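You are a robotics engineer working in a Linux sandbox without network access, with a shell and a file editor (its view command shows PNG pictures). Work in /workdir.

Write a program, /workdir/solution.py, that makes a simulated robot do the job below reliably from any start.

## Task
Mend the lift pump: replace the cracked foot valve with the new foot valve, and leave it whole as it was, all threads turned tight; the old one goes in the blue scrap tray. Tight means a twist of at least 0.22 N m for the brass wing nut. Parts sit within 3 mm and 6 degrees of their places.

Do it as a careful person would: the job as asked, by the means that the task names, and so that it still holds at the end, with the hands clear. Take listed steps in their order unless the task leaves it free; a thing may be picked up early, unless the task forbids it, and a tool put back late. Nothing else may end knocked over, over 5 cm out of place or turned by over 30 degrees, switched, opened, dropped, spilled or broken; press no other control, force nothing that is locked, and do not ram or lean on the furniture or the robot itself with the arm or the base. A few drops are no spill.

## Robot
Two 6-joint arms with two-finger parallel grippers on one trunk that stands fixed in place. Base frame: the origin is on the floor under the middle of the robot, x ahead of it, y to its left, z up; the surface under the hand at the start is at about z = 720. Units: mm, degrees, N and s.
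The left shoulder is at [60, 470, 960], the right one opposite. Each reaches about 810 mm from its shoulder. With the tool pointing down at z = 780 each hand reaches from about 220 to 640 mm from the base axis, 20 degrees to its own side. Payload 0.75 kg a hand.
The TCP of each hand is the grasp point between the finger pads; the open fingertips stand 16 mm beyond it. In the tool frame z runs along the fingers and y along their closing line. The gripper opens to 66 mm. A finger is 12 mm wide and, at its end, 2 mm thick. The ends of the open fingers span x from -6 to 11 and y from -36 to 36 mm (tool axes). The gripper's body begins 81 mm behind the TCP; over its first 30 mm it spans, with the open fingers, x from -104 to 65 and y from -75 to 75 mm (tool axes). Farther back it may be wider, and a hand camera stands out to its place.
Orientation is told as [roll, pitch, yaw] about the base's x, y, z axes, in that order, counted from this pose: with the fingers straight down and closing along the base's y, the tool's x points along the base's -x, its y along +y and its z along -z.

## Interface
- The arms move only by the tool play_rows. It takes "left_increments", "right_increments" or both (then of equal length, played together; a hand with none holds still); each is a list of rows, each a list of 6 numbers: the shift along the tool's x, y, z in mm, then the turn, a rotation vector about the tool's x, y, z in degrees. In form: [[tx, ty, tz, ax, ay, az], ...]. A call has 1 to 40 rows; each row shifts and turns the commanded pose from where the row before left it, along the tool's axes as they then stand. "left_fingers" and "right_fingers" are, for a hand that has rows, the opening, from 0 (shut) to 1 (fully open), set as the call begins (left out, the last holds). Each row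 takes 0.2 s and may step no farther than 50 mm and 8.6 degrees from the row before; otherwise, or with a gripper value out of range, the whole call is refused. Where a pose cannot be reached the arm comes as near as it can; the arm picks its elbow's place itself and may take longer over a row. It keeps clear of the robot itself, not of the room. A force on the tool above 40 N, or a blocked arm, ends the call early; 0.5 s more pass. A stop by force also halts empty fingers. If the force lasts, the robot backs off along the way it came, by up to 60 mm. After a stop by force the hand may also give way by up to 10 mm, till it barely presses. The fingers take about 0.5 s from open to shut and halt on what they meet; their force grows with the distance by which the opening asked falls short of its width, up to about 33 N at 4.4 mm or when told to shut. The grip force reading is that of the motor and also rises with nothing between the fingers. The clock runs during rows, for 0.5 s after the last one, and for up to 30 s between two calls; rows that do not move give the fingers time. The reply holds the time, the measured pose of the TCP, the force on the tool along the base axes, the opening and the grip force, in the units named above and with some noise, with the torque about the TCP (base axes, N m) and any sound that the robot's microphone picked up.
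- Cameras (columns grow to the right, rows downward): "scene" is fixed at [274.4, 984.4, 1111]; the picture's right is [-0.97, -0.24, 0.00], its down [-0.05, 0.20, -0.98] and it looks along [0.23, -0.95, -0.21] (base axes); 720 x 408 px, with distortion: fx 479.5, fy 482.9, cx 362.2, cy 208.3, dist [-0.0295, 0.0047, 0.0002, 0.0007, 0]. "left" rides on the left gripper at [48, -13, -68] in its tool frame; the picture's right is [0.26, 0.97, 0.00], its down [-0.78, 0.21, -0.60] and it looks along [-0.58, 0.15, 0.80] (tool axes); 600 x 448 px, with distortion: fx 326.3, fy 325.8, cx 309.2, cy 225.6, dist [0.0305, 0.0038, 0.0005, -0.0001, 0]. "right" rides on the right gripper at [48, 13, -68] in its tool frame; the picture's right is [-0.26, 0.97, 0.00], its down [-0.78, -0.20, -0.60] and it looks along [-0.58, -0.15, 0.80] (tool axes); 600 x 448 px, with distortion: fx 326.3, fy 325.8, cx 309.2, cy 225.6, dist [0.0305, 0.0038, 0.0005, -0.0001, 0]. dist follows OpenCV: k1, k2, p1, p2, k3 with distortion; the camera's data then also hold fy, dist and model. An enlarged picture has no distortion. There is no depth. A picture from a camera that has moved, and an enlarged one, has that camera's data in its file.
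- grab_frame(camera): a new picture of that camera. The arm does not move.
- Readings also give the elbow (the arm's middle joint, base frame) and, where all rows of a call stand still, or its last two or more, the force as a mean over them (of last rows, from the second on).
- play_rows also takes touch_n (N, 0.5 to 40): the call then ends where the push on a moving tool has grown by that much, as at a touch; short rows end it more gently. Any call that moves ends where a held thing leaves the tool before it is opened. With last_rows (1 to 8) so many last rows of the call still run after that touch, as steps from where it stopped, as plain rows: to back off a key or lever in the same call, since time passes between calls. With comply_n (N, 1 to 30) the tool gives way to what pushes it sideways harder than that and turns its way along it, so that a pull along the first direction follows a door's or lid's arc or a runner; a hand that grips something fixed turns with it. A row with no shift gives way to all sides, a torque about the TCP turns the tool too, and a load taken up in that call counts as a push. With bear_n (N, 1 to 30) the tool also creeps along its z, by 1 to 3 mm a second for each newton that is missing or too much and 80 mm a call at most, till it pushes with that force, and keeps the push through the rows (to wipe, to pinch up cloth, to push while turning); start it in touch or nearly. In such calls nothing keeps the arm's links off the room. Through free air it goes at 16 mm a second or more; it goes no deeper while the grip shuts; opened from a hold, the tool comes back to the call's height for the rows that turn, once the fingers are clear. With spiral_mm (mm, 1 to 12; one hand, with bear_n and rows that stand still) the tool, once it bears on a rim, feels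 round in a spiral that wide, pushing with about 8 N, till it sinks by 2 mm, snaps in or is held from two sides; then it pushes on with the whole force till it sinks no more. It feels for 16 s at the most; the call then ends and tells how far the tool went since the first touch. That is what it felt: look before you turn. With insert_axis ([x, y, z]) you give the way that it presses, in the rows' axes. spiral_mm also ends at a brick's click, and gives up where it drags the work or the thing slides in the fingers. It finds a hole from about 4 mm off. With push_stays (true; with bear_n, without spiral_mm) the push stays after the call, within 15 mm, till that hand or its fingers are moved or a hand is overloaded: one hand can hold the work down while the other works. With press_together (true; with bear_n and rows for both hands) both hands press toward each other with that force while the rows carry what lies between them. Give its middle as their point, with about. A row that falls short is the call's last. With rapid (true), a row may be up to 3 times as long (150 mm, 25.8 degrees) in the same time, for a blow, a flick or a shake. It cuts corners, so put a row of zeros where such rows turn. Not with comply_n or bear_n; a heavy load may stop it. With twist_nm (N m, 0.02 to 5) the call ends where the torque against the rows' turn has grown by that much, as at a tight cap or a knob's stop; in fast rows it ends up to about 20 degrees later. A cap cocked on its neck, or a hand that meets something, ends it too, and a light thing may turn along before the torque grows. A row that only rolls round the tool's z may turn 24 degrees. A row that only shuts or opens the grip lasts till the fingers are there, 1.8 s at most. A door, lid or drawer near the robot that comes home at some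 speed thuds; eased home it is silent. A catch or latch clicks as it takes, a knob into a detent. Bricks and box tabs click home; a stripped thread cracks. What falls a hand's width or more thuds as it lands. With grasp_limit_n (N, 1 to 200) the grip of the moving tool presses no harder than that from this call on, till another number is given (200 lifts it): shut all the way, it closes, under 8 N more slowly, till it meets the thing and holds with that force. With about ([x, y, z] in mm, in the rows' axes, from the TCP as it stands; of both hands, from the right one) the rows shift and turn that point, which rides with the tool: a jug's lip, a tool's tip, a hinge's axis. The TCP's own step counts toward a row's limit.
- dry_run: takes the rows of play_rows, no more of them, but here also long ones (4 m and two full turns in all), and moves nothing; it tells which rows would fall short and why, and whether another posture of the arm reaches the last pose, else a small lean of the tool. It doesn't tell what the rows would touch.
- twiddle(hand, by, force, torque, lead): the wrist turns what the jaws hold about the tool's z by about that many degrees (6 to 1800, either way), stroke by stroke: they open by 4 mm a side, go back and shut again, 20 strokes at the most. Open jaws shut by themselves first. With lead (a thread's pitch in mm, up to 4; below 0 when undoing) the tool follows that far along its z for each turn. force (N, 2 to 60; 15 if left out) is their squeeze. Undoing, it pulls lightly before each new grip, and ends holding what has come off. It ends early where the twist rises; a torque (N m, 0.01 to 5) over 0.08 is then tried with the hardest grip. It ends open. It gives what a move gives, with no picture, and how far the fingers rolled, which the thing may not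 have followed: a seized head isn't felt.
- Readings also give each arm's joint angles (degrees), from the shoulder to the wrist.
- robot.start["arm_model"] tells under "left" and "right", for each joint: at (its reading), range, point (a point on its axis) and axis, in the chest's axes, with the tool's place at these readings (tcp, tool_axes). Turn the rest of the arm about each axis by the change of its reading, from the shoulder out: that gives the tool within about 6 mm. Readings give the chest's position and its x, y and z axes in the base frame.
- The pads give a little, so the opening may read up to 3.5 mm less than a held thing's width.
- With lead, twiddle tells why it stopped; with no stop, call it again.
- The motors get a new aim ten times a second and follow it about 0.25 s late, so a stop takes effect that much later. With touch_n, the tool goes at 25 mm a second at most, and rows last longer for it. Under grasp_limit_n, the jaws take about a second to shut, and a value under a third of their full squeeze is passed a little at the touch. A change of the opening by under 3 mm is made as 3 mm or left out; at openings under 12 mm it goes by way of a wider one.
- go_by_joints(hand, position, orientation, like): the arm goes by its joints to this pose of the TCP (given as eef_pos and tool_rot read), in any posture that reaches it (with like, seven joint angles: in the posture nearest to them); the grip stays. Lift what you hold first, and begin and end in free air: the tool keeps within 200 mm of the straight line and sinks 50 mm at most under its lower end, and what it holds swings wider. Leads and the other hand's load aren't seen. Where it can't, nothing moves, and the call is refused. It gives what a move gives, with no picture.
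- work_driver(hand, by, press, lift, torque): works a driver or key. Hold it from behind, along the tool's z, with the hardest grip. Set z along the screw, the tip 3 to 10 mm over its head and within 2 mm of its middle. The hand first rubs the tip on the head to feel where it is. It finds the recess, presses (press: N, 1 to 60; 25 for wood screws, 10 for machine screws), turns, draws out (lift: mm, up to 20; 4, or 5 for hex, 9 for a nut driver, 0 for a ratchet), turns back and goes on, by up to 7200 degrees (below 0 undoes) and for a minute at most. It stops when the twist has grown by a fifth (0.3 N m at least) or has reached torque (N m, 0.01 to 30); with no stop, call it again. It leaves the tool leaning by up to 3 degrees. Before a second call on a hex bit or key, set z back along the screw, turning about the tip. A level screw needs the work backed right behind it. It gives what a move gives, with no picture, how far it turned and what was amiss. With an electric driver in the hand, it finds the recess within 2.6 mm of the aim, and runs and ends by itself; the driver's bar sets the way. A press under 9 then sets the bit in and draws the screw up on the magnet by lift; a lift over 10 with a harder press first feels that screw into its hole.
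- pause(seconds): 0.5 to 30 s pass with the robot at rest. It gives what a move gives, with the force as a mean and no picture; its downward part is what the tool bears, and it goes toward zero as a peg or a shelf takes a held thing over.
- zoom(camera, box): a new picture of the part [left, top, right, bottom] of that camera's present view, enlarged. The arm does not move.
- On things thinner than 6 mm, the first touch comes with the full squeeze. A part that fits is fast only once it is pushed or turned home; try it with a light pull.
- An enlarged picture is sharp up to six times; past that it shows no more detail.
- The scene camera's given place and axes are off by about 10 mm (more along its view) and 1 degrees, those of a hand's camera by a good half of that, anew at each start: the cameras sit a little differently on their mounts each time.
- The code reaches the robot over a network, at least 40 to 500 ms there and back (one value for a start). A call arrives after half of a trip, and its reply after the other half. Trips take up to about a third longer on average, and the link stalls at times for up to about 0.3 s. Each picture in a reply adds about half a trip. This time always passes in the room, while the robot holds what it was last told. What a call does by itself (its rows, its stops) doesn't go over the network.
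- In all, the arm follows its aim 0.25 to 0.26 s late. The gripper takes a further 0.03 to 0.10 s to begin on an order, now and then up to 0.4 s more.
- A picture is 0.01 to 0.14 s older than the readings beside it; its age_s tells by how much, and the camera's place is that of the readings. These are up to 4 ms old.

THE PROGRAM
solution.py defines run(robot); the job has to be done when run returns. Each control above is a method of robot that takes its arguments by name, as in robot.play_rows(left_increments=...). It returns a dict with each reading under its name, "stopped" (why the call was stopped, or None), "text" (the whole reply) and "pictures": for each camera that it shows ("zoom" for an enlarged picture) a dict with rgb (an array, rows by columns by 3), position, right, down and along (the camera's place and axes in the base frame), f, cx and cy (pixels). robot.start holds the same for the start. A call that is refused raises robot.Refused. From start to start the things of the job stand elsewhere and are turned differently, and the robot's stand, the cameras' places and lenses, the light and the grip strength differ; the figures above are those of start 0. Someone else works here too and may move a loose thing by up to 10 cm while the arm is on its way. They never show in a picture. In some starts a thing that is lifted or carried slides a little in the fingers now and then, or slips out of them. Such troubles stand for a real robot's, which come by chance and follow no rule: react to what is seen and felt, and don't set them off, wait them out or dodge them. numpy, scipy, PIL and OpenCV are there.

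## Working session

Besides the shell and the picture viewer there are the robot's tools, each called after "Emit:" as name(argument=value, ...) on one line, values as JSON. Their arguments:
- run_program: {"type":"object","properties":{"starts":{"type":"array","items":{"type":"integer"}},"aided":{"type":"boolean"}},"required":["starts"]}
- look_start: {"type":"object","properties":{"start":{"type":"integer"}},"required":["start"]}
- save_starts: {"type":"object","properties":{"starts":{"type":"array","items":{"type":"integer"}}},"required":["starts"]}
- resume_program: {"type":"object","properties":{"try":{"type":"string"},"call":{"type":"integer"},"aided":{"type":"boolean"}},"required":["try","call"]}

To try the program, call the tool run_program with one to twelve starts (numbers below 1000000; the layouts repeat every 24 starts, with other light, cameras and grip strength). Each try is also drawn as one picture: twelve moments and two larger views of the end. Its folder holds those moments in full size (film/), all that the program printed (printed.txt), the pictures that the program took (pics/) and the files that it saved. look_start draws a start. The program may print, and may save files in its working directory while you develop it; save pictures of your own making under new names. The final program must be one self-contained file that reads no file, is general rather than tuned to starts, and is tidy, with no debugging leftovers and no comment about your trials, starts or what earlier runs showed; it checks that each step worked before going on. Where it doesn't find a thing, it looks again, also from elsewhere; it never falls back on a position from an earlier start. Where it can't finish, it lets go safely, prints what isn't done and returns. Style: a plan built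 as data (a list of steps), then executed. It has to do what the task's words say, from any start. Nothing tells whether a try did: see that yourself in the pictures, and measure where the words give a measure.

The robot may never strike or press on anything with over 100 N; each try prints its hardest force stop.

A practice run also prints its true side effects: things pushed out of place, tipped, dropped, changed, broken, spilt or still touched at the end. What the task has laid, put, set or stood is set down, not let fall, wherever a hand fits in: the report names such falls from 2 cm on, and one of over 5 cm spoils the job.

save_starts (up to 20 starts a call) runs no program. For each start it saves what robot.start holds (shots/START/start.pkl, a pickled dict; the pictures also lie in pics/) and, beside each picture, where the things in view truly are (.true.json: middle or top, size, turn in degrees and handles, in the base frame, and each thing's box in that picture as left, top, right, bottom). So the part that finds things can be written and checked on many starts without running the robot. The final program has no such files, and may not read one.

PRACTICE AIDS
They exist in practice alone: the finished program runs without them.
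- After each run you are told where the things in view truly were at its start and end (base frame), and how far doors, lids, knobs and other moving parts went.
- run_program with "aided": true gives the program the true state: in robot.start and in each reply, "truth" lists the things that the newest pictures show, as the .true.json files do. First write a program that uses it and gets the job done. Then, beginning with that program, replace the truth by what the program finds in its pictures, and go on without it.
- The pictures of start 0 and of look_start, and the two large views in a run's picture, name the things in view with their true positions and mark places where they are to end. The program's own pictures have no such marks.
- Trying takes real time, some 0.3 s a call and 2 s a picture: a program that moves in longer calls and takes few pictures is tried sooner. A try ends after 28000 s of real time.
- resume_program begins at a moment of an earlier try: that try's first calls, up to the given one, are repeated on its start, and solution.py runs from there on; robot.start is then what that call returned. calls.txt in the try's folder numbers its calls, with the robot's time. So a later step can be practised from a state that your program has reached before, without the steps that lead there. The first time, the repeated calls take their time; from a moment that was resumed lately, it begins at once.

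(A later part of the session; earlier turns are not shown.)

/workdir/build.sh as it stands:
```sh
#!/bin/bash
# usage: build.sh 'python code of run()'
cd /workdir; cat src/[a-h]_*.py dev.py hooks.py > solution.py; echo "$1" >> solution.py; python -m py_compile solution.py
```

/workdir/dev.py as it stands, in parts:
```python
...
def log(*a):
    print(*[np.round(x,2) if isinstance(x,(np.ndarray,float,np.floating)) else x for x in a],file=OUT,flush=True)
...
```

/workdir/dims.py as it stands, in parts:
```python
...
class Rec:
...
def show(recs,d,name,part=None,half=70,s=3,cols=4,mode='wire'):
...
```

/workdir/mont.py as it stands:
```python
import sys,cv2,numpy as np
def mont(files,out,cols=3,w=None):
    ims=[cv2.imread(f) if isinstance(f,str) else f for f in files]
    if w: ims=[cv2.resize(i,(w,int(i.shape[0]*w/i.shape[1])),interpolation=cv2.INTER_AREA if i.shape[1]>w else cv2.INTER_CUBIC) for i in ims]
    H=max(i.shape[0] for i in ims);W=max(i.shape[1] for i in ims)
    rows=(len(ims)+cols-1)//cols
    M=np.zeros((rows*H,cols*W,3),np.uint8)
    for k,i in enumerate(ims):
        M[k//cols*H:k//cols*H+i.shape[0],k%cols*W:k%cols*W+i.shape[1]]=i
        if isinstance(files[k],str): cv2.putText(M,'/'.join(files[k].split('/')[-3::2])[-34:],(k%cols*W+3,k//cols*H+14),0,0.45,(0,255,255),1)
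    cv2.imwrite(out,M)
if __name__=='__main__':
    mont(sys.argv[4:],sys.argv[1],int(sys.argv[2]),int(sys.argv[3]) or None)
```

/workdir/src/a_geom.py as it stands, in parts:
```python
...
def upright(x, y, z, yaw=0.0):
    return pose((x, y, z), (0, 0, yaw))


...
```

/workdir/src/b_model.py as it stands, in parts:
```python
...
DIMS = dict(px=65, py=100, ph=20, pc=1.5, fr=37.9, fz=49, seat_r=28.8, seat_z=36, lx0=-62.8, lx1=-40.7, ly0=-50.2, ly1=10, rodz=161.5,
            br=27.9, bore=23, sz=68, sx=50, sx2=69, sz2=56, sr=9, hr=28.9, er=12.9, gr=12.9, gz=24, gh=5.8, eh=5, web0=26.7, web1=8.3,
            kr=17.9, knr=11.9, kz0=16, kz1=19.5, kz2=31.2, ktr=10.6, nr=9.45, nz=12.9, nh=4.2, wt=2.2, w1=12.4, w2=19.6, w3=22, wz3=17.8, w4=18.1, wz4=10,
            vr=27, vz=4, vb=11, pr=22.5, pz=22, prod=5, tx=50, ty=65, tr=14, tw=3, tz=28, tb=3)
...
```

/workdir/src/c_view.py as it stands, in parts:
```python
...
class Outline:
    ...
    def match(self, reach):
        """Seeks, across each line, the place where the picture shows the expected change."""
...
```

```bash
cd /workdir && cut -c1-230 runs/015_start0/log.txt; python mont.py v/m.png 4 450 runs/015_start0/f0*.jpg
```

```text
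CKPT 0 call 0
===== 0 measure the pump real 1
[1] t=3 move<measure_pump<dev_run tips [-149.6    -0.19  279.3 ] yaw 0 q6 26 lean 0.2 lag [ 0.31 -0.01  0.74  0.03 -0.34  0.32] F [2 0 4] Tz -0.06 w 66.1
[3] t=5 grip<measure_pump<dev_run tips [-149.47    0.05  278.79] yaw 0 q6 26 lean 0.2 lag [ 0.35  0.01  0.61  0.04 -0.18  0.27] F [ 3 -1  3] Tz -0.09 w 24.1
[5] t=7 grip<measure_pump<dev_run tips [-148.63   -0.22  278.69] yaw 0 q6 26 lean 0.4 lag [ 0.32 -0.01  0.63  0.12  0.03  0.26] F [ 2 -1  0] Tz -0.06 w 65.8
[5] LOOK measure_pump ['head', 'base'] cam [ 0.27 -0.73  0.11 -2.36  0.38  1.92] {'head': (59, 45), 'barrel': (11, 9), 'base': (245, 213)} 0.1s
        head [  0.15   0.08 140.03   0.06] tilt [0.01 0.  ]
        truth pump head [0. 0.] z [140. 164.] yaw 0.0 tilt 0
[6] t=12 move<travel<measure_pump tips [-59.66 130.59 226.04] yaw -75 q6 -68 lean 0.3 lag [-0.18  0.12  0.81 -0.05 -0.42 -0.08] F [2 0 3] Tz 0.12 w 65.8
[7] LOOK measure_pump ['head', 'base'] cam [ 0.12  1.42 -0.35  0.02  0.15 -0.42] {'head': (66, 52), 'barrel': (34, 16), 'base': (226, 145)} 0.2s
        head [ -0.15   0.01 140.08   0.22] tilt [-0.01  0.01]
        truth pump head [0. 0.] z [140. 164.] yaw 0.0 tilt 0
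[8] t=19 move<travel<measure_pump tips [ -91.3  -108.72  224.46] yaw 75 q6 110 lean 0.6 lag [ 0.25  0.12  0.6   0.23 -0.3   0.21] F [ 2 -2  3] Tz 0.01 w 65.8
[9] LOOK measure_pump ['head', 'base'] cam [ 4.53 -1.83 -2.31 -0.04 -0.21  0.46] {'head': (57, 55), 'barrel': (33, 14), 'base': (207, 142)} 0.2s
        head [ -0.17   0.2  140.16   0.13] tilt [-0.    0.02]
        truth pump head [0. 0.] z [140. 164.] yaw 0.0 tilt 0
[10] t=23 move<travel<measure_pump tips [-120.01    1.59  190.75] yaw 0 q6 25 lean 0.1 lag [-0.19  0.26  0.7   0.14 -0.64 -0.  ] F [ 1 -1  3] Tz 0.12 w 65.8
[11] LOOK measure_pump ['head', 'barrel', 'base'] cam [ 0.74  0.16  2.03  0.02  0.08 -0.27] {'head': (102, 58), 'barrel': (22, 18), 'base': (339, 275)} 0.1s
        head [  0.46  -0.18 140.41  -0.17] tilt [0.03 0.05]
        truth pump head [0. 0.] z [140. 164.] yaw 0.0 tilt 0
CKPT 1 call 11
===== 1 find the new valve and the tray real 24
[12] t=26 move<travel<watch tips [-249.78   40.69  203.25] yaw 0 q6 30 lean 0.8 lag [ 0.49 -0.39  0.51  0.15 -0.41  0.5 ] F [ 8 -3  0] Tz -0.07 w 65.8
[13] LOOK spot ['new valve', 'base'] cam [ 0.44 -0.18 -0.79 -0.07 -0.06 -0.11] {'new valve': (71, 70), 'base': (248, 178)} 0.1s
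        new valve [-159.88    9.79    0.      0.29] tilt [0. 0.]
        truth new foot valve [-159.   10.] z [ 0. 23.] yaw 30.0 tilt 0
[14] t=30 move<travel<watch tips [-180.35 -208.68  192.55] yaw -30 q6 20 lean 0.9 lag [ 0.31  0.01  0.23  0.42 -0.34 -0.28] F [-3  4  1] Tz 0.08 w 65.8
[15] LOOK spot ['base'] cam [-0.26  0.07  0.02  0.09 -0.18  0.07] {'tray': (85, 23), 'base': (128, 121)} 0.3s
        truth blue scrap tray [ -75. -320.] z [ 0. 28.] yaw 0.0 tilt 0
[16] t=33 move<travel<watch tips [-177.61 -209.84  197.25] yaw -30 q6 20 lean 0.5 lag [-0.29 -1.67  0.84  0.49 -0.56 -0.05] F [ 4 -6 -1] Tz -0.04 w 65.8
[17] LOOK spot ['base'] cam [ 0.04  0.2   0.09 -0.   -0.03  0.05] {'tray': (91, 31), 'base': (138, 130)} 0.3s
        truth blue scrap tray [ -75. -320.] z [ 0. 28.] yaw 0.0 tilt 0
[18] t=36 move<travel<watch tips [-268.16  -71.52  203.14] yaw -30 q6 18 lean 1.0 lag [-0.72 -1.03  0.81  0.81 -0.35 -0.86] F [ 5 -8  0] Tz 0.06 w 65.8
[19] LOOK spot ['base'] cam [ 0.18 -0.3  -0.05  0.05  0.12 -0.12] {'tray': (58, 7), 'base': (152, 122)} 0.3s
[20] t=39 move<travel<watch tips [-249.19   42.81  198.99] yaw 0 q6 29 lean 0.1 lag [-0.02  0.26  0.47  0.19 -0.21  0.37] F [0 0 3] Tz -0.08 w 65.8
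[22] t=42 move<travel<watch tips [-180.45  188.59  198.58] yaw 30 q6 29 lean 0.5 lag [-0.23  0.13 -0.59 -0.32  0.09  0.39] F [-7  0 -2] Tz -0.11 w 65.8
[24] t=49 move<travel<watch tips [-108.36 -170.09  258.07] yaw -90 q6 -48 lean 0.8 lag [ 0.22 -0.51  0.35  0.66 -0.35 -0.26] F [-13  11  -5] Tz 0.03 w 65.8
[25] LOOK spot ['tray', 'base'] cam [-0.   -0.14  0.1  -0.27 -0.26 -0.  ] {'tray': (93, 66), 'base': (17, 16)} 0.3s
        tray [ -76.81 -322.98    0.      0.09] tilt [0. 0.]
        truth blue scrap tray [ -75. -320.] z [ 0. 28.] yaw 0.0 tilt 0
CKPT 2 call 25
===== 2 pull the knob off real 54
[26] t=58 move<travel<close_in tips [ -0.35   4.12 241.73] yaw 120 q6 140 lean 0.2 lag [-0.1  -1.9   1.59  0.01 -1.    0.4 ] F [18 -8  3] Tz -0.1 w 59.8
[27] LOOK sight ['knob', 'head', 'base'] cam [-1.06 -1.59  0.83 -0.34  0.09  0.08] {'knob': (79, 77), 'head': (71, 60), 'barrel': (18, 10), 'base': (102, 100)} 0.3s
        knob [ -0.59  -0.02 174.26  -0.09] tilt [-0.05 -0.01]
        truth red pump knob [0. 0.] z [174. 211.] yaw 0.0 tilt 0
[28] t=62 settle<close_in<take tips [ -1.85   2.4  217.55] yaw 120 q6 140 lean 0.5 lag [-0.38 -0.15  1.21  0.44 -0.66 -0.22] F [ 1 -2  4] Tz 0.12 w 59.8
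[29] LOOK sight ['knob', 'head', 'base'] cam [ 0.03 -0.18  0.09 -0.02 -0.01 -0.  ] {'knob': (90, 85), 'head': (83, 69), 'barrel': (20, 11), 'base': (108, 101)} 0.3s
        knob [ -0.65   0.09 174.35  -0.03] tilt [-0.04  0.01]
        truth red pump knob [0. 0.] z [174. 211.] yaw 0.0 tilt 0
[30] t=64 feel<close_in<take tips [ -2.04   2.44 193.08] yaw 120 q6 140 lean 0.1 lag [-0.4  -0.34  1.65  0.44 -1.08 -0.18] F [ 2 -1  4] Tz -0.01 w 59.8
[31] t=66 grip<shut_on<take<pull_knob tips [ -1.96   2.34 192.87] yaw 120 q6 140 lean 0.1 lag [-0.4  -0.32  1.58  0.44 -0.98 -0.18] F [ 2 -1  4] Tz -0.07 w 33.9
[32] t=69 feel<pull_knob<dev_run tips [ -1.95   2.85 251.84] yaw 120 q6 139 lean 0.2 lag [-0.19 -0.64 -0.08  0.21 -0.31 -0.09] F [-17   5  -9] Tz 0.03 w 33.9
   [33] play_rows: heard: pop
[33] t=71 bear<pull_knob<dev_run tips [ -0.32   0.42 272.94] yaw 120 q6 140 lean 2.5 lag [-0.01 -1.74  0.3   0.21 -0.72  0.04] F [ 0  0 -4] Tz -0.04 w 33.9
[34] t=72 move<pull_knob<dev_run tips [ -1.26   1.9  284.  ] yaw 120 q6 140 lean 0.3 lag [ 0.4  -0.71  1.22 -0.13 -0.86 -0.01] F [-16   7  -7] Tz 0.0 w 33.9
[35] LOOK check_hold ['knob', 'base'] cam [ 0.35  0.68 -0.13  0.04  0.01  0.07] {'knob': (104, 91), 'base': (82, 80)} 0.1s
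        knob [ -0.38  -0.48 266.64   0.46] tilt [-0.64  0.48] hold [ 2.76 -0.12 33.83] [-0.67  0.61]
        truth red pump knob [ 1. -1.] z [265. 302.] yaw 0.0 tilt 0
[36] t=78 move<travel<set_down tips [-144.29  123.53   59.64] yaw 120 q6 129 lean 0.5 lag [-0.15  0.45  0.59 -0.23 -0.3   0.22] F [2 0 3] Tz 0.03 w 33.9
[37] LOOK check_hold ['knob'] cam [ 0.06  0.23 -0.2   0.18  0.1  -0.05] {'knob': (109, 64), 'base': (0, 0)} 0.1s
        knob [-142.97  120.85   41.9     0.46] tilt [-0.64  0.56] hold [ 2.76 -0.08 33.88] [-0.89  0.65]
        truth red pump knob [-141.  121.] z [40. 78.] yaw 0.0 tilt 0
[38] t=80 move<set_down<park tips [-142.15  120.04   29.2 ] yaw 120 q6 130 lean 0.6 lag [ 0.17  0.46 -0.37 -0.34 -0.14  0.2 ] F [-8  2  3] Tz 0.01 w 33.9
[39] t=82 feel<set_down<park tips [-141.55  118.99   18.66] yaw 120 q6 130 lean 0.5 lag [ 0.26  1.13 -0.14 -0.14 -1.07  0.59] F [-10   4  18] Tz -0.06 w 33.9
[40] t=83 bear<relax<back_off<set_down tips [-141.69  118.92   18.91] yaw 120 q6 130 lean 0.5 lag [ 0.07 -0.45  0.4  -0.07 -0.28  0.3 ] F [ 1  0 -1] Tz -0.06 w 33.9
[41] t=84 grip<back_off<set_down<park tips [-140.78  119.15   18.91] yaw 120 q6 130 lean 0.3 lag [ 0.09 -0.44  0.37  0.06  0.01  0.21] F [ 6  1 -3] Tz -0.05 w 59.8
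[42] t=86 move<back_off<set_down tips [-140.46  118.71   56.99] yaw 120 q6 130 lean 0.1 lag [ 0.1  -0.78 -0.3  -0.25  0.14  0.29] F [ 0  0 -5] Tz -0.05 w 59.8
[43] LOOK sight ['knob'] cam [ 0.    0.03 -0.02  0.01 -0.   -0.  ] {'knob': (83, 77), 'base': (0, 0)} 0.1s
        knob [-140.19  116.85    0.     -0.39] tilt [0. 0.]
        truth red pump knob [-138.  117.] z [ 0. 37.] yaw 0.0 tilt 0
CKPT 3 call 43
===== 3 push the plunger down real 102
[44] t=91 move<travel<close_in tips [ -0.78   3.27 274.41] yaw 105 q6 125 lean 1.0 lag [ 0.26 -0.42  0.56  0.29 -0.58 -0.22] F [-17   6  -6] Tz 0.06 w 33.9
[45] LOOK sight ['plunger', 'head', 'base'] cam [-0.22 -0.12  0.3  -0.17 -0.05 -0.02] {'plunger': (39, 36), 'head': (96, 82), 'barrel': (29, 14), 'base': (97, 94)} 0.2s
        plunger [ -0.04  -0.12 115.25  -0.  ] tilt [ 0.04 -0.07]
        truth pump plunger [0. 0.] z [116. 248.] yaw 0.0 tilt 1
[46] t=94 settle<close_in<take tips [ -0.54   3.96 247.09] yaw 105 q6 125 lean 0.5 lag [-0.25 -1.69  0.9   0.01 -0.45  0.04] F [18 -8  4] Tz 0.07 w 33.9
[47] t=97 settle<close_in<take tips [ -1.22   2.63 250.6 ] yaw 105 q6 125 lean 0.3 lag [-0.2  -1.66  0.85 -0.24 -0.51 -0.02] F [18 -7  3] Tz 0.06 w 33.9
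[48] LOOK sight ['plunger', 'head', 'base'] cam [-0.08 -0.04  0.31  0.01 -0.04  0.  ] {'plunger': (48, 30), 'head': (103, 94), 'barrel': (29, 13), 'base': (96, 90)} 0.3s
        plunger [ -0.1   -0.2  115.26  -0.  ] tilt [ 0.08 -0.1 ]
        truth pump plunger [0. 0.] z [116. 248.] yaw 0.0 tilt 1
[49] t=99 feel<close_in<take tips [  0.05   2.52 235.29] yaw 105 q6 125 lean 0.3 lag [ 0.41 -1.75  1.21 -0.01 -0.64  0.01] F [17 -6  3] Tz 0.04 w 33.9
[50] t=100 grip<shut_on<take<lower_plunger tips [  0.04   2.76 235.02] yaw 105 q6 125 lean 0.4 lag [ 0.39 -1.71  1.08  0.08 -0.55  0.01] F [18 -6  2] Tz 0.06 w 9.1
[51] t=105 feel<lower<lower_plunger tips [ -0.8    1.97 182.07] yaw 105 q6 125 lean 0.7 lag [ 0.23  0.79  0.81 -0.01 -0.4   0.03] F [ 0  0 10] Tz 0.09 w 9.1
[52] t=107 bear<lower<lower_plunger<dev_run tips [ -2.38   2.81 177.54] yaw 105 q6 125 lean 0.9 lag [ 0.06  0.31  1.27 -0.04 -0.43  0.29] F [-7  2  5] Tz 0.01 w 9.1
[53] t=108 bear<relax<back_off<lower_plunger tips [ -2.52   2.94 177.65] yaw 105 q6 125 lean 1.0 lag [ 0.12 -0.95  0.39 -0.06 -0.38  0.28] F [ 4 -2  0] Tz 0.06 w 9.1
[54] t=109 grip<back_off<lower_plunger<dev_run tips [ -2.72   2.94 177.63] yaw 105 q6 125 lean 1.0 lag [ 0.12 -0.94  0.37 -0.08 -0.41  0.28] F [ 3 -1 -2] Tz 0.04 w 33.9
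[55] t=111 move<back_off<lower_plunger tips [ -2.45   3.24 207.76] yaw 105 q6 125 lean 1.2 lag [ 0.12 -1.9   0.5   0.02 -0.72  0.2 ] F [ 0  1 -5] Tz -0.06 w 33.9
[56] LOOK sight ['plunger', 'head', 'base'] cam [-0.39 -0.01  0.09  0.04  0.03  0.03] {'plunger': (25, 24), 'head': (144, 131), 'barrel': (28, 10), 'base': (131, 89)} 0.3s
        plunger [-0.21 -0.13 59.61  0.  ] tilt [-0.27 -0.16]
        truth pump plunger [0. 0.] z [ 59. 190.] yaw 0.0 tilt 0
CKPT 4 call 56
real 145
```

View /workdir/v/m.png

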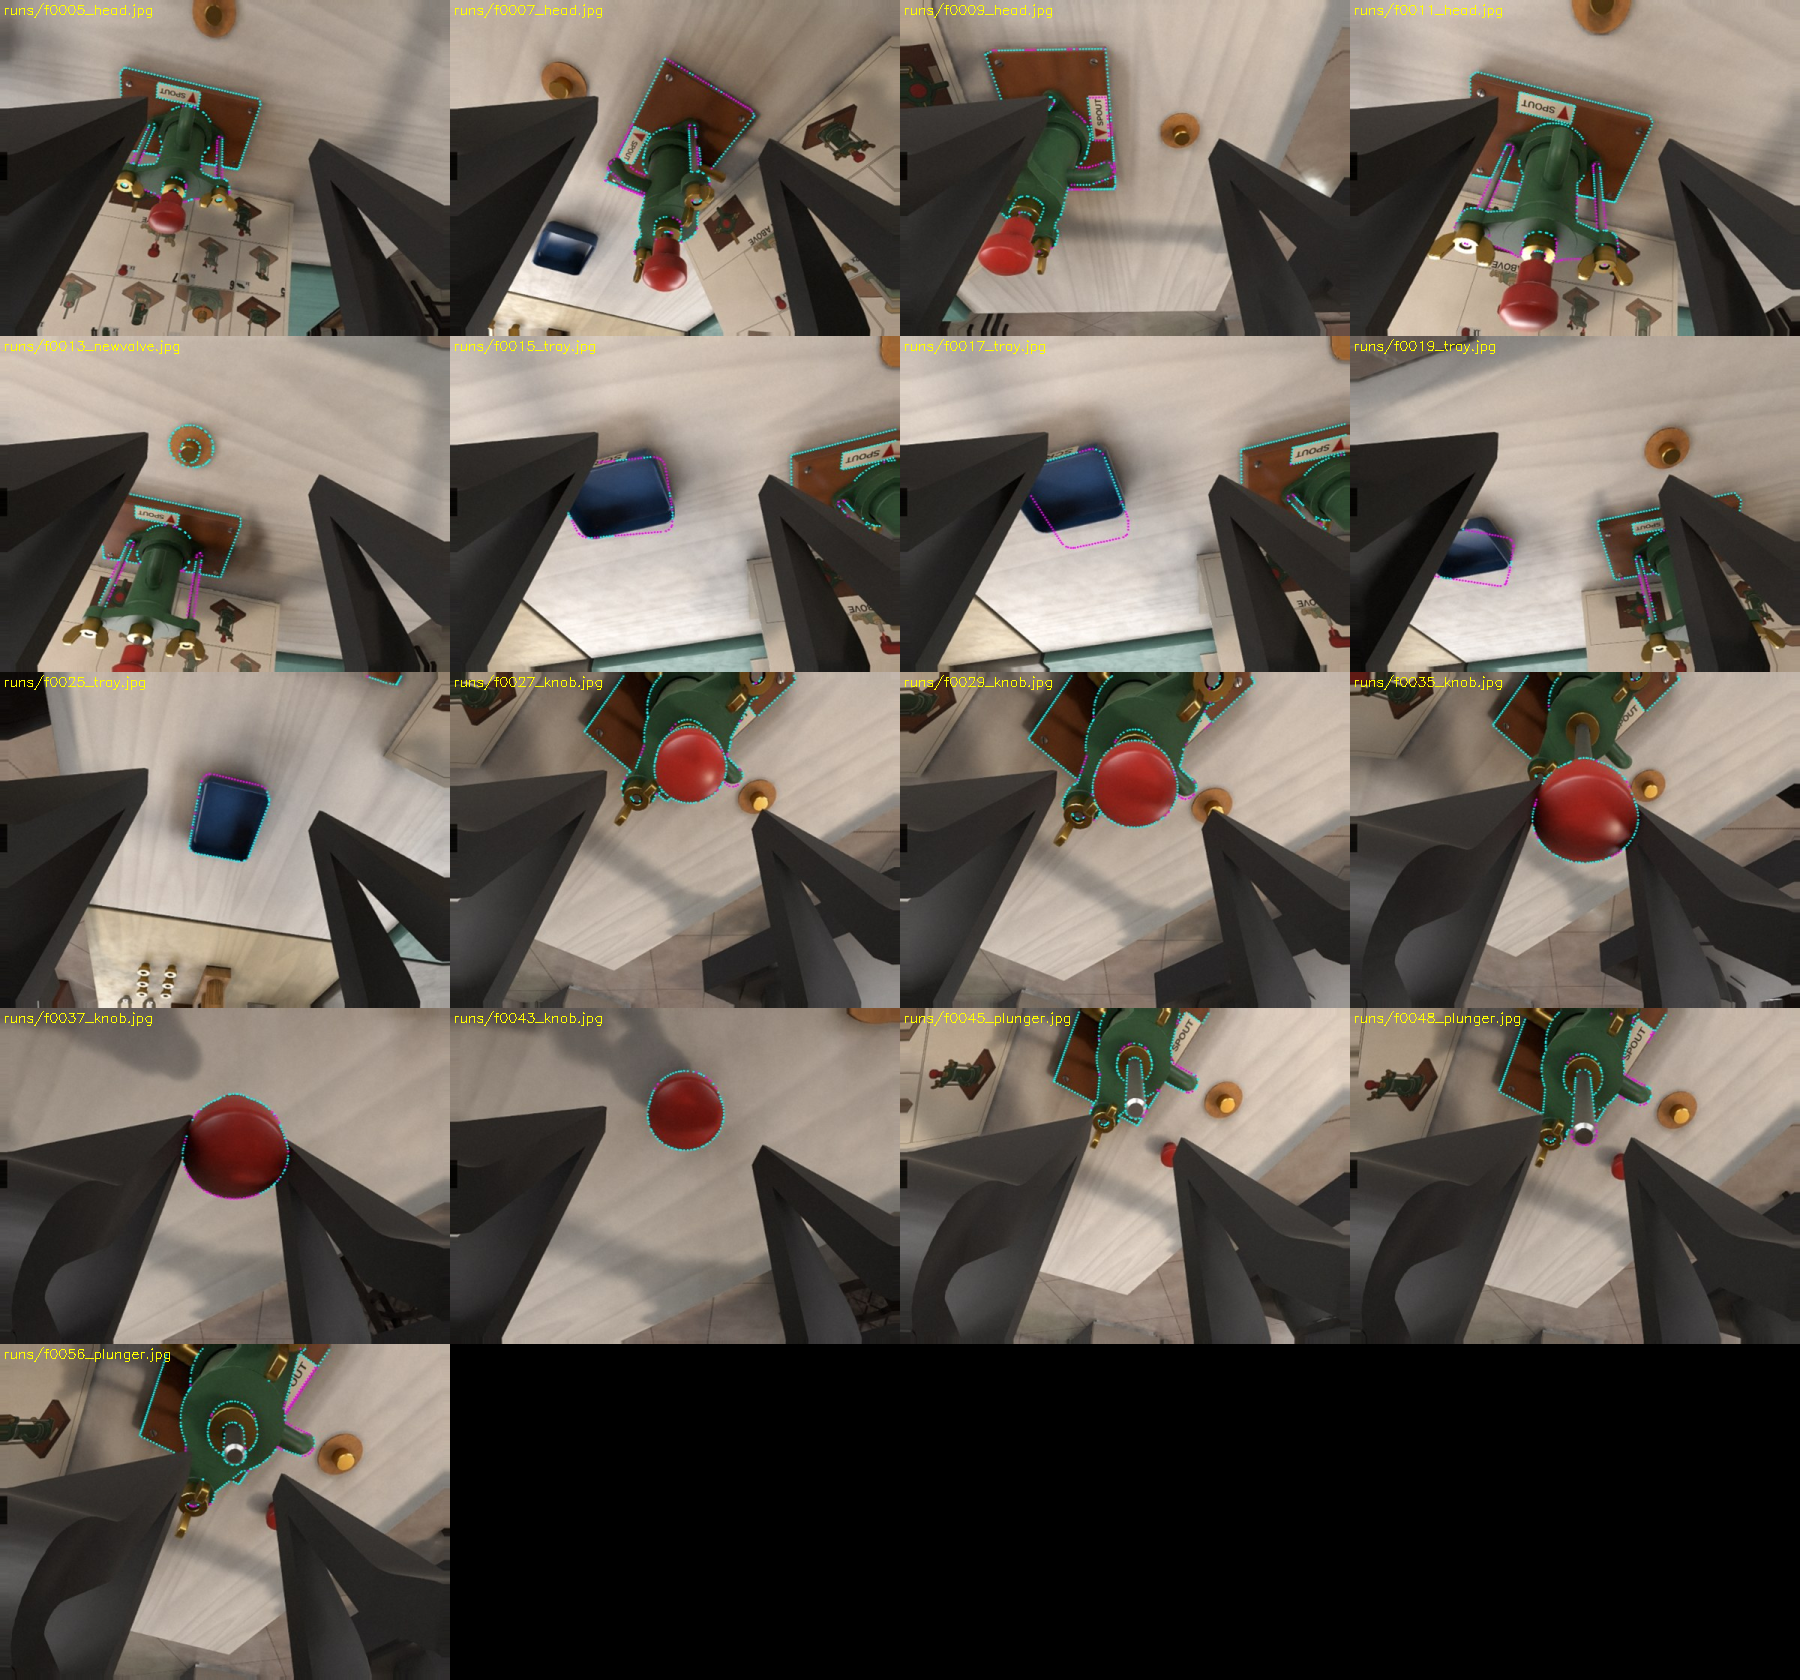

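```bash
cd /workdir && ./build.sh 'def run(robot): dev_run(robot,"/workdir/runs/015_start0/ck_4.pkl",4,5)'; tail -3 runs/015_start0/calls.txt
```

```text
54 109.2 s play_rows
55 110.9 s play_rows
56 111.1 s grab_frame
```

Emit:
resume_program(try="015_start0", call=56, aided=true)

```text
start 0: the program ran to its end; ended at 487 s after 228 calls; force stops 0; side effects: none; picture: runs/016_start0/film.png
truly, at the start (base frame, mm): new foot valve middle [396.0, 290.0, 732.0], turned -60.0 degrees; pump barrel middle [532.0, 280.0, 810.0], turned -90.0 degrees; pump plunger middle [555.0, 280.0, 844.0], turned -90.0 degrees; pump head middle [555.0, 280.0, 872.0], turned -90.0 degrees; brass wing nut middle [555.0, 332.0, 884.0], turned -90.0 degrees; brass wing nut middle [555.0, 228.0, 884.0], turned -90.0 degrees; red pump knob middle [555.0, 280.0, 913.0], turned -90.0 degrees; brass bush middle [375.0, -546.0, 731.0], turned -90.0 degrees; brass bush middle [445.0, -540.0, 731.0], turned -90.0 degrees; pale roller middle [570.0, -547.0, 793.0], turned -90.0 degrees; brass bush middle [375.0, -614.0, 731.0], turned -90.0 degrees; brass bush middle [445.0, -608.0, 731.0], turned -90.0 degrees; pale roller middle [570.0, -625.0, 793.0], turned -90.0 degrees; brass bush middle [445.0, -676.0, 731.0], turned -90.0 degrees; brass bush middle [375.0, -682.0, 731.0], turned -90.0 degrees; roller holder middle [570.0, -625.0, 734.0], turned -90.0 degrees
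truly, at the end (base frame, mm): new foot valve middle [396.0, 290.0, 732.0], turned -60.0 degrees; pump barrel middle [532.0, 280.0, 810.0], turned -90.0 degrees; pump plunger middle [555.0, 280.0, 845.0], turned -90.0 degrees; pump head middle [555.0, 280.0, 872.0], turned -90.0 degrees; brass wing nut middle [517.0, 456.0, 733.0], turned 60.0 degrees; brass wing nut middle [421.0, 166.0, 733.0], turned 32.0 degrees; red pump knob middle [417.0, 397.0, 738.0], turned -90.0 degrees; blue scrap tray middle [480.0, -40.0, 734.0], turned -90.0 degrees; brass bush middle [375.0, -546.0, 731.0], turned -90.0 degrees; brass bush middle [445.0, -540.0, 731.0], turned -90.0 degrees; pale roller middle [570.0, -547.0, 793.0], turned -90.0 degrees; brass bush middle [375.0, -614.0, 731.0], turned -90.0 degrees; brass bush middle [445.0, -608.0, 731.0], turned -90.0 degrees; pale roller middle [570.0, -625.0, 793.0], turned -90.0 degrees; brass bush middle [445.0, -676.0, 731.0], turned -90.0 degrees; brass bush middle [375.0, -682.0, 731.0], turned -90.0 degrees
```

```bash
cd /workdir && cat > lg.sh <<'E'
#!/bin/bash
# usage: lg.sh rundir [from] [to] : compact log
awk -v a=${2:-0} -v b=${3:-99999} 'match($0,/^ *\[[0-9]+\]/){s=substr($0,RSTART,RLENGTH);gsub(/[^0-9]/,"",s);n=s+0} n>=a&&n<=b' runs/$1*/log.txt | sed -E 's/ +/ /g; s/\[ /[/g; s/ \]/]/g; s/<dev_run//; s/'"'"'//g' | cut -c1-${W:-200}
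E
chmod +x lg.sh; ./lg.sh 016 | grep -v -e 'relax' -e 'grip<regrip' -e 'truth.*-52' | sed -E 's/lag \[[^]]*\]//; s/cam \[[^]]*\]//' | head -120
```

```text
CKPT 4 call 56
===== 4 unscrew the left wing nut real 0
[57] t=119 move<travel<close_in tips [0.72 52.13 206.42] yaw -90 q6 -75 lean 0.4  F [12 -5 1] Tz 0.05 w 49.0
[58] LOOK sight_nut [left nut, head, base]  {left nut: (70, 61), head: (126, 108), barrel: (22, 13), base: (173, 140)} 1.2s
 left nut [0. 51.9 152.14 0.15] tilt [0.01 -0.02]
 truth brass wing nut [0. 52.] z [152. 177.] yaw 0.0 tilt 0
[59] t=124 settle<close_in<unscrew tips [0.34 52.84 179.21] yaw -90 q6 -75 lean 0.1  F [2 -1 4] Tz -0.12 w 49.0
[60] LOOK sight_nut [left nut, head, base]  {left nut: (83, 71), head: (145, 124), barrel: (18, 13), base: (181, 156)} 1.5s
 left nut [-0.1 51.94 152.29 0.36] tilt [-0. 0.]
 truth brass wing nut [0. 52.] z [152. 177.] yaw 0.0 tilt 0
[61] t=128 settle<close_in<unscrew tips [-0.21 51.47 178.59] yaw -89 q6 -75 lean 0.2  F [2 1 3] Tz -0.06 w 49.0
[62] t=130 feel<close_in<unscrew tips [0.46 51.13 158.52] yaw -90 q6 -75 lean 0.2  F [1 -1 3] Tz 0.01 w 49.0
[63] t=131 grip<shut_on<unscrew tips [-0.67 51.23 156.9] yaw -90 q6 -75 lean 0.4  F [-5 0 3] Tz -0.07 w 17.8
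[64] t=134 roll<turn<unscrew tips [-1.54 52.14 157.] yaw 89 q6 103 lean 0.6  F [7 -3 8] Tz -0.15 w 16.8
[67] t=138 roll<regrip<unscrew tips [-1.98 53.18 157.27] yaw -90 q6 -76 lean 0.7  F [-4 0 -1] Tz 0.1 w 48.6
[68] LOOK sight_nut [left nut, head, barrel, base]  {left nut: (102, 94), head: (141, 109), barrel: (22, 17), base: (207, 185)} 1.4s
 left nut [-0.16 51.95 152.92 154.06] tilt [-0.02 0.04]
 truth brass wing nut [0. 52.] z [152. 177.] yaw 154.0 tilt 0
[69] t=141 roll<regrip<unscrew tips [-2.59 53.3 157.05] yaw -116 q6 -102 lean 1.0  F [-8 1 -2] Tz 0.15 w 48.6
[70] t=142 feel<regrip<unscrew tips [-0.99 52.55 157.21] yaw -116 q6 -102 lean 0.5  F [13 -3 -1] Tz -0.12 w 48.6
[71] t=144 grip<shut_on<regrip<unscrew tips [-0.61 52.07 157.44] yaw -116 q6 -102 lean 0.0  F [16 -4 0] Tz -0.11 w 17.8
[72] t=146 roll<turn<unscrew tips [-1.71 52.21 158.16] yaw 63 q6 78 lean 0.5  F [15 -2 1] Tz -0.16 w 17.8
[75] t=151 roll<regrip<unscrew tips [-1.94 52.78 157.55] yaw -116 q6 -101 lean 0.4  F [3 0 0] Tz 0.08 w 48.6
[76] LOOK sight_nut [left nut, head, base]  {left nut: (106, 98), head: (123, 105), barrel: (45, 16), base: (199, 165)} 1.5s
 left nut [-0.1 52. 153.56 -26.94] tilt [-0.02 0.06]
 truth brass wing nut [0. 52.] z [153. 178.] yaw -26.0 tilt 0
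[77] t=154 feel<regrip<unscrew tips [-1.13 51.44 157.48] yaw -117 q6 -103 lean 0.2  F [-5 1 -2] Tz 0.04 w 48.6
[78] t=155 grip<shut_on<regrip<unscrew tips [-1.05 50.9 157.66] yaw -117 q6 -103 lean 0.2  F [-8 2 0] Tz -0.01 w 17.8
[79] t=158 roll<turn<unscrew tips [-0.76 53.16 158.37] yaw 62 q6 76 lean 0.2  F [2 -2 0] Tz -0.1 w 17.8
[82] t=162 roll<regrip<unscrew tips [-1.39 53.44 158.72] yaw -117 q6 -102 lean 0.4  F [-5 1 -2] Tz 0.06 w 48.6
[83] LOOK sight_nut [left nut, head, base]  {left nut: (109, 98), head: (121, 104), barrel: (40, 14), base: (212, 175)} 1.6s
 left nut [-0.03 51.92 154.26 152.3] tilt [0. 0.06]
 truth brass wing nut [0. 52.] z [154. 179.] yaw 153.0 tilt 0
[84] t=166 feel<regrip<unscrew tips [1.84 52.04 162.56] yaw -118 q6 -103 lean 0.3  F [-5 1 -1] Tz 0.06 w 48.6
[85] t=166 feel<regrip<unscrew tips [0.76 51.55 159.37] yaw -118 q6 -103 lean 0.2  F [6 -1 0] Tz -0.07 w 48.6
[86] t=168 grip<shut_on<regrip<unscrew tips [-0.19 52.18 159.26] yaw -118 q6 -103 lean 0.0  F [-3 2 1] Tz -0.11 w 17.8
[87] t=170 roll<turn<unscrew tips [-1.37 51.98 159.93] yaw 62 q6 76 lean 0.3  F [11 -3 4] Tz -0.15 w 17.8
[90] t=175 roll<regrip<unscrew tips [-0.21 53.05 159.86] yaw -118 q6 -103 lean 0.2  F [3 -1 -1] Tz 0.09 w 48.6
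[91] LOOK sight_nut [left nut, head, base]  {left nut: (104, 92), head: (122, 106), barrel: (48, 12), base: (191, 156)} 1.5s
 left nut [-0.05 51.97 155. -28.23] tilt [0.02 0.04]
 truth brass wing nut [0. 52.] z [154. 179.] yaw -28.0 tilt 0
[92] t=179 grip<shut_on<regrip<unscrew tips [-0.18 52.46 159.92] yaw -119 q6 -104 lean 0.1  F [9 -4 0] Tz 0.06 w 17.8
[93] t=181 roll<turn<unscrew tips [-1.64 51.73 160.4] yaw 61 q6 75 lean 0.2  F [11 -3 2] Tz -0.12 w 17.8
[96] t=186 roll<regrip<unscrew tips [-1.04 52.34 160.11] yaw -119 q6 -104 lean 0.3  F [5 -2 0] Tz 0.03 w 48.6
[97] LOOK sight_nut [left nut, head, base]  {left nut: (108, 99), head: (124, 104), barrel: (48, 17), base: (193, 160)} 1.6s
 left nut [-0.07 52.05 155.5 150.92] tilt [-0.02 0.07]
 truth brass wing nut [0. 52.] z [155. 180.] yaw 151.0 tilt 0
[98] t=189 grip<shut_on<regrip<unscrew tips [-0.54 51.76 160.29] yaw -119 q6 -104 lean 0.2  F [-2 -1 0] Tz -0.07 w 17.8
[99] t=192 roll<turn<unscrew tips [-1.56 52.18 161.09] yaw 60 q6 75 lean 0.2  F [-4 1 0] Tz -0.13 w 17.8
[102] t=196 roll<regrip<unscrew tips [-1.09 52.41 161.27] yaw -120 q6 -105 lean 0.4  F [6 -2 -1] Tz 0.06 w 48.6
[103] LOOK sight_nut [left nut, head, base]  {left nut: (105, 97), head: (122, 103), barrel: (42, 10), base: (187, 155)} 1.6s
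 left nut [-0.05 51.91 156.24 -29.9] tilt [-0.01 0.05]
 truth brass wing nut [0. 52.] z [156. 181.] yaw -29.0 tilt 0
[104] t=200 grip<shut_on<regrip<unscrew tips [-0.48 51.9 161.17] yaw -120 q6 -106 lean 0.3  F [2 0 0] Tz -0.01 w 17.8
[105] t=202 roll<turn<unscrew tips [-1.38 52.29 161.88] yaw 59 q6 73 lean 0.2  F [2 0 0] Tz -0.11 w 17.8
[108] t=207 roll<regrip<unscrew tips [-0.5 52.34 161.88] yaw -121 q6 -106 lean 0.3  F [6 -2 -1] Tz 0.04 w 48.6
[109] LOOK sight_nut [left nut, head, base]  {left nut: (108, 93), head: (125, 101), barrel: (47, 16), base: (182, 155)} 1.6s
 left nut [-0.03 51.91 156.9 149.09] tilt [0.01 0.02]
 truth brass wing nut [0. 52.] z [156. 181.] yaw 150.0 tilt 0
[110] t=211 grip<shut_on<regrip<unscrew tips [-0.18 52.28 161.85] yaw -121 q6 -106 lean 0.2  F [8 -2 0] Tz 0.04 w 17.8
[111] t=213 roll<turn<unscrew tips [-1.47 51.75 162.33] yaw 58 q6 73 lean 0.1  F [1 -1 1] Tz -0.11 w 17.8
[114] t=218 roll<regrip<unscrew tips [-0.87 52.5 162.22] yaw -121 q6 -106 lean 0.4  F [2 -1 -1] Tz 0.07 w 48.6
[115] LOOK sight_nut [left nut, head, base]  {left nut: (104, 86), head: (128, 100), barrel: (40, 14), base: (181, 156)} 1.5s
 left nut [0. 51.94 157.53 -31.42] tilt [0.04 0.03]
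 truth brass wing nut [0. 52.] z [157. 182.] yaw -31.0 tilt 0
[116] t=221 grip<shut_on<regrip<unscrew tips [-0.44 51.93 162.3] yaw -122 q6 -107 lean 0.3  F [6 -1 1] Tz 0.01 w 17.8
[117] t=224 roll<turn<unscrew tips [-1.21 52.17 162.78] yaw 57 q6 72 lean 0.1  F [8 -2 0] Tz -0.1 w 17.8
[119] t=226 bear<comes_off<unscrew tips [-1.44 52.08 162.92] yaw 58 q6 72 lean 0.2  F [6 -2 -13] Tz -0.06 w 17.8
[123] t=232 roll<regrip<unscrew tips [-0.97 53.06 162.84] yaw -121 q6 -107 lean 0.5  F [-2 0 -2] Tz 0.11 w 48.6
[124] LOOK sight_nut [left nut, head, base]  {left nut: (105, 89), head: (123, 103), barrel: (43, 15), base: (178, 157)} 1.6s
 left nut [-0.06 51.99 158.06 147.6] tilt [0. 0.04]
 truth brass wing nut [0. 52.] z [157. 182.] yaw 148.0 tilt 0
[125] t=236 grip<shut_on<regrip<unscrew tips [-0.22 52.11 163.09] yaw -122 q6 -108 lean 0.3  F [5 -1 1] Tz 0.12 w 17.8
[126] t=238 roll<turn<unscrew tips [-1.2 52.06 163.53] yaw 57 q6 71 lean 0.1  F [6 -1 1] Tz -0.12 w 17.8
[128] t=240 bear<comes_off<unscrew tips [-1.49 51.93 163.63] yaw 57 q6 71 lean 0.2  F [-7 1 -14] Tz 0.03 w 17.8
[132] t=246 roll<regrip<unscrew tips [-0.93 52.56 163.61] yaw -123 q6 -109 lean 0.5  F [5 -1 0] Tz 0.0 w 48.6
[133] LOOK sight_nut [left nut, head, base]  {left nut: (103, 85), head: (114, 88), barrel: (40, 16), base: (158, 138)} 1.5s
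 left nut [-0.05 51.99 158.64 -33.44] tilt [0.01 0.01]
 truth brass wing nut [0. 52.] z [158. 183.] yaw -33.0 tilt 0
[134] t=250 grip<shut_on<regrip<unscrew tips [-0.46 51.88 163.91] yaw -123 q6 -109 lean 0.4  F [5 -2 1] Tz 0.02 w 17.8
[135] t=252 roll<turn<unscrew tips [-1.44 52.23 164.43] yaw 55 q6 70 lean 0.2  F [2 0 0] Tz -0.11 w 17.8
[137] t=254 bear<comes_off<unscrew tips [-1.64 52.21 164.44] yaw 55 q6 70 lean 0.2  F [-4 0 -14] Tz 0.01 w 17.8
[141] t=260 roll<regrip<unscrew tips [-1.14 52.98 163.43] yaw -124 q6 -109 lean 0.5  F [2 -1 -1] Tz 0.08 w 48.6
[142] LOOK sight_nut [left nut, head, base]  {left nut: (105, 84), head: (110, 81), barrel: (38, 13), base: (172, 151)} 1.5s
 left nut [-0.01 51.92 159.31 145.13] tilt [0.02 -0.]
 truth brass wing nut [0. 52.] z [159. 184.] yaw 145.0 tilt 0
[143] t=264 grip<shut_on<regrip<unscrew tips [-0.76 51.64 163.62] yaw -125 q6 -110 lean 0.4  F [2 -1 0] Tz -0.02 w 17.8
[144] t=266 roll<turn<unscrew tips [-1.01 52.5 164.25] yaw 54 q6 69 lean 0.1  F [5 -1 0] Tz -0.11 w 17.8
[146] t=269 bear<comes_off<unscrew tips [-1.08 52.36 164.23] yaw 54 q6 69 lean 0.2  F [4 -1 -11] Tz -0.02 w 17.8
[150] t=275 roll<regrip<unscrew tips [-2.27 53.5 162.69] yaw -126 q6 -111 lean 0.8  F [-6 1 -2] Tz 0.04 w 48.6
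[151] LOOK sight_nut [left nut, head, base]  {left nut: (101, 85), head: (97, 81), barrel: (38, 13), base: (173, 155)} 1.6s
 left nut [-0.07 51.84 159.7 -36.35] tilt [0.03 -0.02]
 truth brass wing nut [0. 52.] z [159. 184.] yaw -36.0 tilt 0
[152] t=278 feel<regrip<unscrew tips [0.57 52.61 166.01] yaw -126 q6 -112 lean 0.3  F [12 -2 -1] Tz 0.07 w 48.6
[153] t=279 grip<shut_on<regrip<unscrew tips [0.27 52.85 166.35] yaw -127 q6 -112 lean 0.2  F [6 -1 0] Tz 0.04 w 17.8
[154] t=282 roll<turn<unscrew tips [-2.07 51.36 166.53] yaw 53 q6 67 lean 0.2  F [-1 1 0] Tz -0.02 w 17.8
[156] t=284 bear<comes_off<unscrew tips [0.01 50.3 176.15] yaw 53 q6 67 lean 0.9  F [0 0 -5] Tz -0.03 w 17.8
[157] t=286 feel<comes_off<unscrew tips [-2.94 51.86 196.45] yaw 52 q6 67 lean 0.3  F [0 0 -5] Tz -0.11 w 17.8
[158] LOOK check_hold [left nut, base]  {left nut: (81, 60), base: (105, 101)} 0.1s
 left nut [-1.56 53.26 190.01 142.95] tilt [-0.54 -0.39] hold [-1.34 0.3 22.87] [0.57 0.43]
 truth brass wing nut [-1. 53.] z [190. 215.] yaw 143.0 tilt 0
[159] t=290 move<travel<set_down tips [-42.22 178.19 46.97] yaw 59 q6 59 lean 1.2  F [0 0 3] Tz -0.09 w 17.8
[160] LOOK check_hold [left nut]  {left nut: (85, 58), base: (0, 0)} 0.1s
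 left nut [-41.7 179.55 39.73 149.62] tilt [-0.25 0.54] hold [-1.62 0.08 23.08] [0.84 1.02]
 truth brass wing nut [-41. 178.] z [39. 65.] yaw 150.0 tilt 1
[161] t=292 move<set_down<park tips [-39.95 176.86 18.79] yaw 59 q6 60 lean 1.1  F [-9 1 3] Tz -0.03 w 17.8
[162] t=294 feel<set_down<park tips [-39.31 176.21 6.6] yaw 59 q6 60 lean 0.9  F [-11 1 8] Tz -0.03 w 17.8
[164] t=297 grip<back_off<set_down<park tips [-39.39 176.03 6.55] yaw 59 q6 60 lean 1.0  F [3 0 -3] Tz 0.02 w 48.6
[165] t=298 move<back_off<set_down tips [-42.26 176.11 40.54] yaw 59 q6 60 lean 1.3  F [7 0 -4] Tz -0.05 w 48.6
[166] LOOK sight [left nut]  {left nut: (83, 60), base: (0, 0)} 0.1s
 left nut [-38.46 177.16 0. 150.12] tilt [0. 0.]
 truth brass wing nut [-38. 176.] z [0. 25.] yaw 150.0 tilt 0
CKPT 5 call 166
===== 5 unscrew the right wing nut real 224
[167] t=307 move<travel<close_in tips [0.8 -52.59 201.77] yaw -90 q6 -65 lean 0.8  F [-16 8 -4] Tz 0.08 w 48.6
[168] LOOK sight_nut [right nut, head, base]  {right nut: (81, 70), head: (104, 98), barrel: (0, 0), base: (138, 122)} 0.6s
 right nut [-0.09 -52.1 152.1 -0.18] tilt [0.02 -0.04]
 truth brass wing nut [-38. 176.] z [0. 25.] yaw 150.0 tilt 0
[169] t=310 settle<close_in<unscrew tips [1.15 -50.54 177.11] yaw -90 q6 -65 lean 0.6  F [3 0 3] Tz -0.11 w 48.6
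[170] t=313 settle<close_in<unscrew tips [-0.07 -51.85 177.29] yaw -90 q6 -65 lean 0.1  F [6 -2 3] Tz -0.11 w 48.6
```

```bash
cd /workdir && cat > t7.py <<'E'
from dims import *
S=[.7,.7,.3,.3,.3,2];N=[.3,.3,.3,.3,.3,2]
recs=[Rec(f'runs/{p}.pkl',{'barrel':S,'head':S}) for p in ['015_start0/rec0007','015_start0/rec0009','015_start0/rec0011','015_start0/rec0045','016_start0/rec0058','016_start0/rec0068','016_start0/rec0076']]
d=dict(DIMS)
show(recs[:4],d,'v/d1.png','barrel',half=110,s=2)
T=[5,5,0,0,0,5]
recs=[Rec(f'runs/015_start0/rec{n:04d}.pkl',{'tray':T},{'tray':upright(-75,-320,0)}) for n in (15,19,25)]
show(recs,d,'v/d2.png','tray',half=110,s=2)
im=np.vstack([cv2.imread('v/d1.png'),cv2.imread('v/d2.png')]);cv2.imwrite('v/m.png',im)
E
python t7.py; ls runs/00[78]*/pics | head -60
```

```text
runs/007_start0/pics:
000_left.json
000_left.png
000_right.json
000_right.png
000_scene.json
000_scene.png

runs/007_start2/pics:
000_left.json
000_left.png
000_right.json
000_right.png
000_scene.json
000_scene.png

runs/008_start0/pics:
000_left.json
000_left.png
000_right.json
000_right.png
000_scene.json
000_scene.png
002_left.json
002_left.png
006_left.json
006_left.png
008_left.json
008_left.png
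011_left.json
011_left.png
014_left.json
014_left.png
016_left.json
016_left.png
025_left.json
025_left.png
033_left.json
033_left.png
034_zoom.json
034_zoom.png
```

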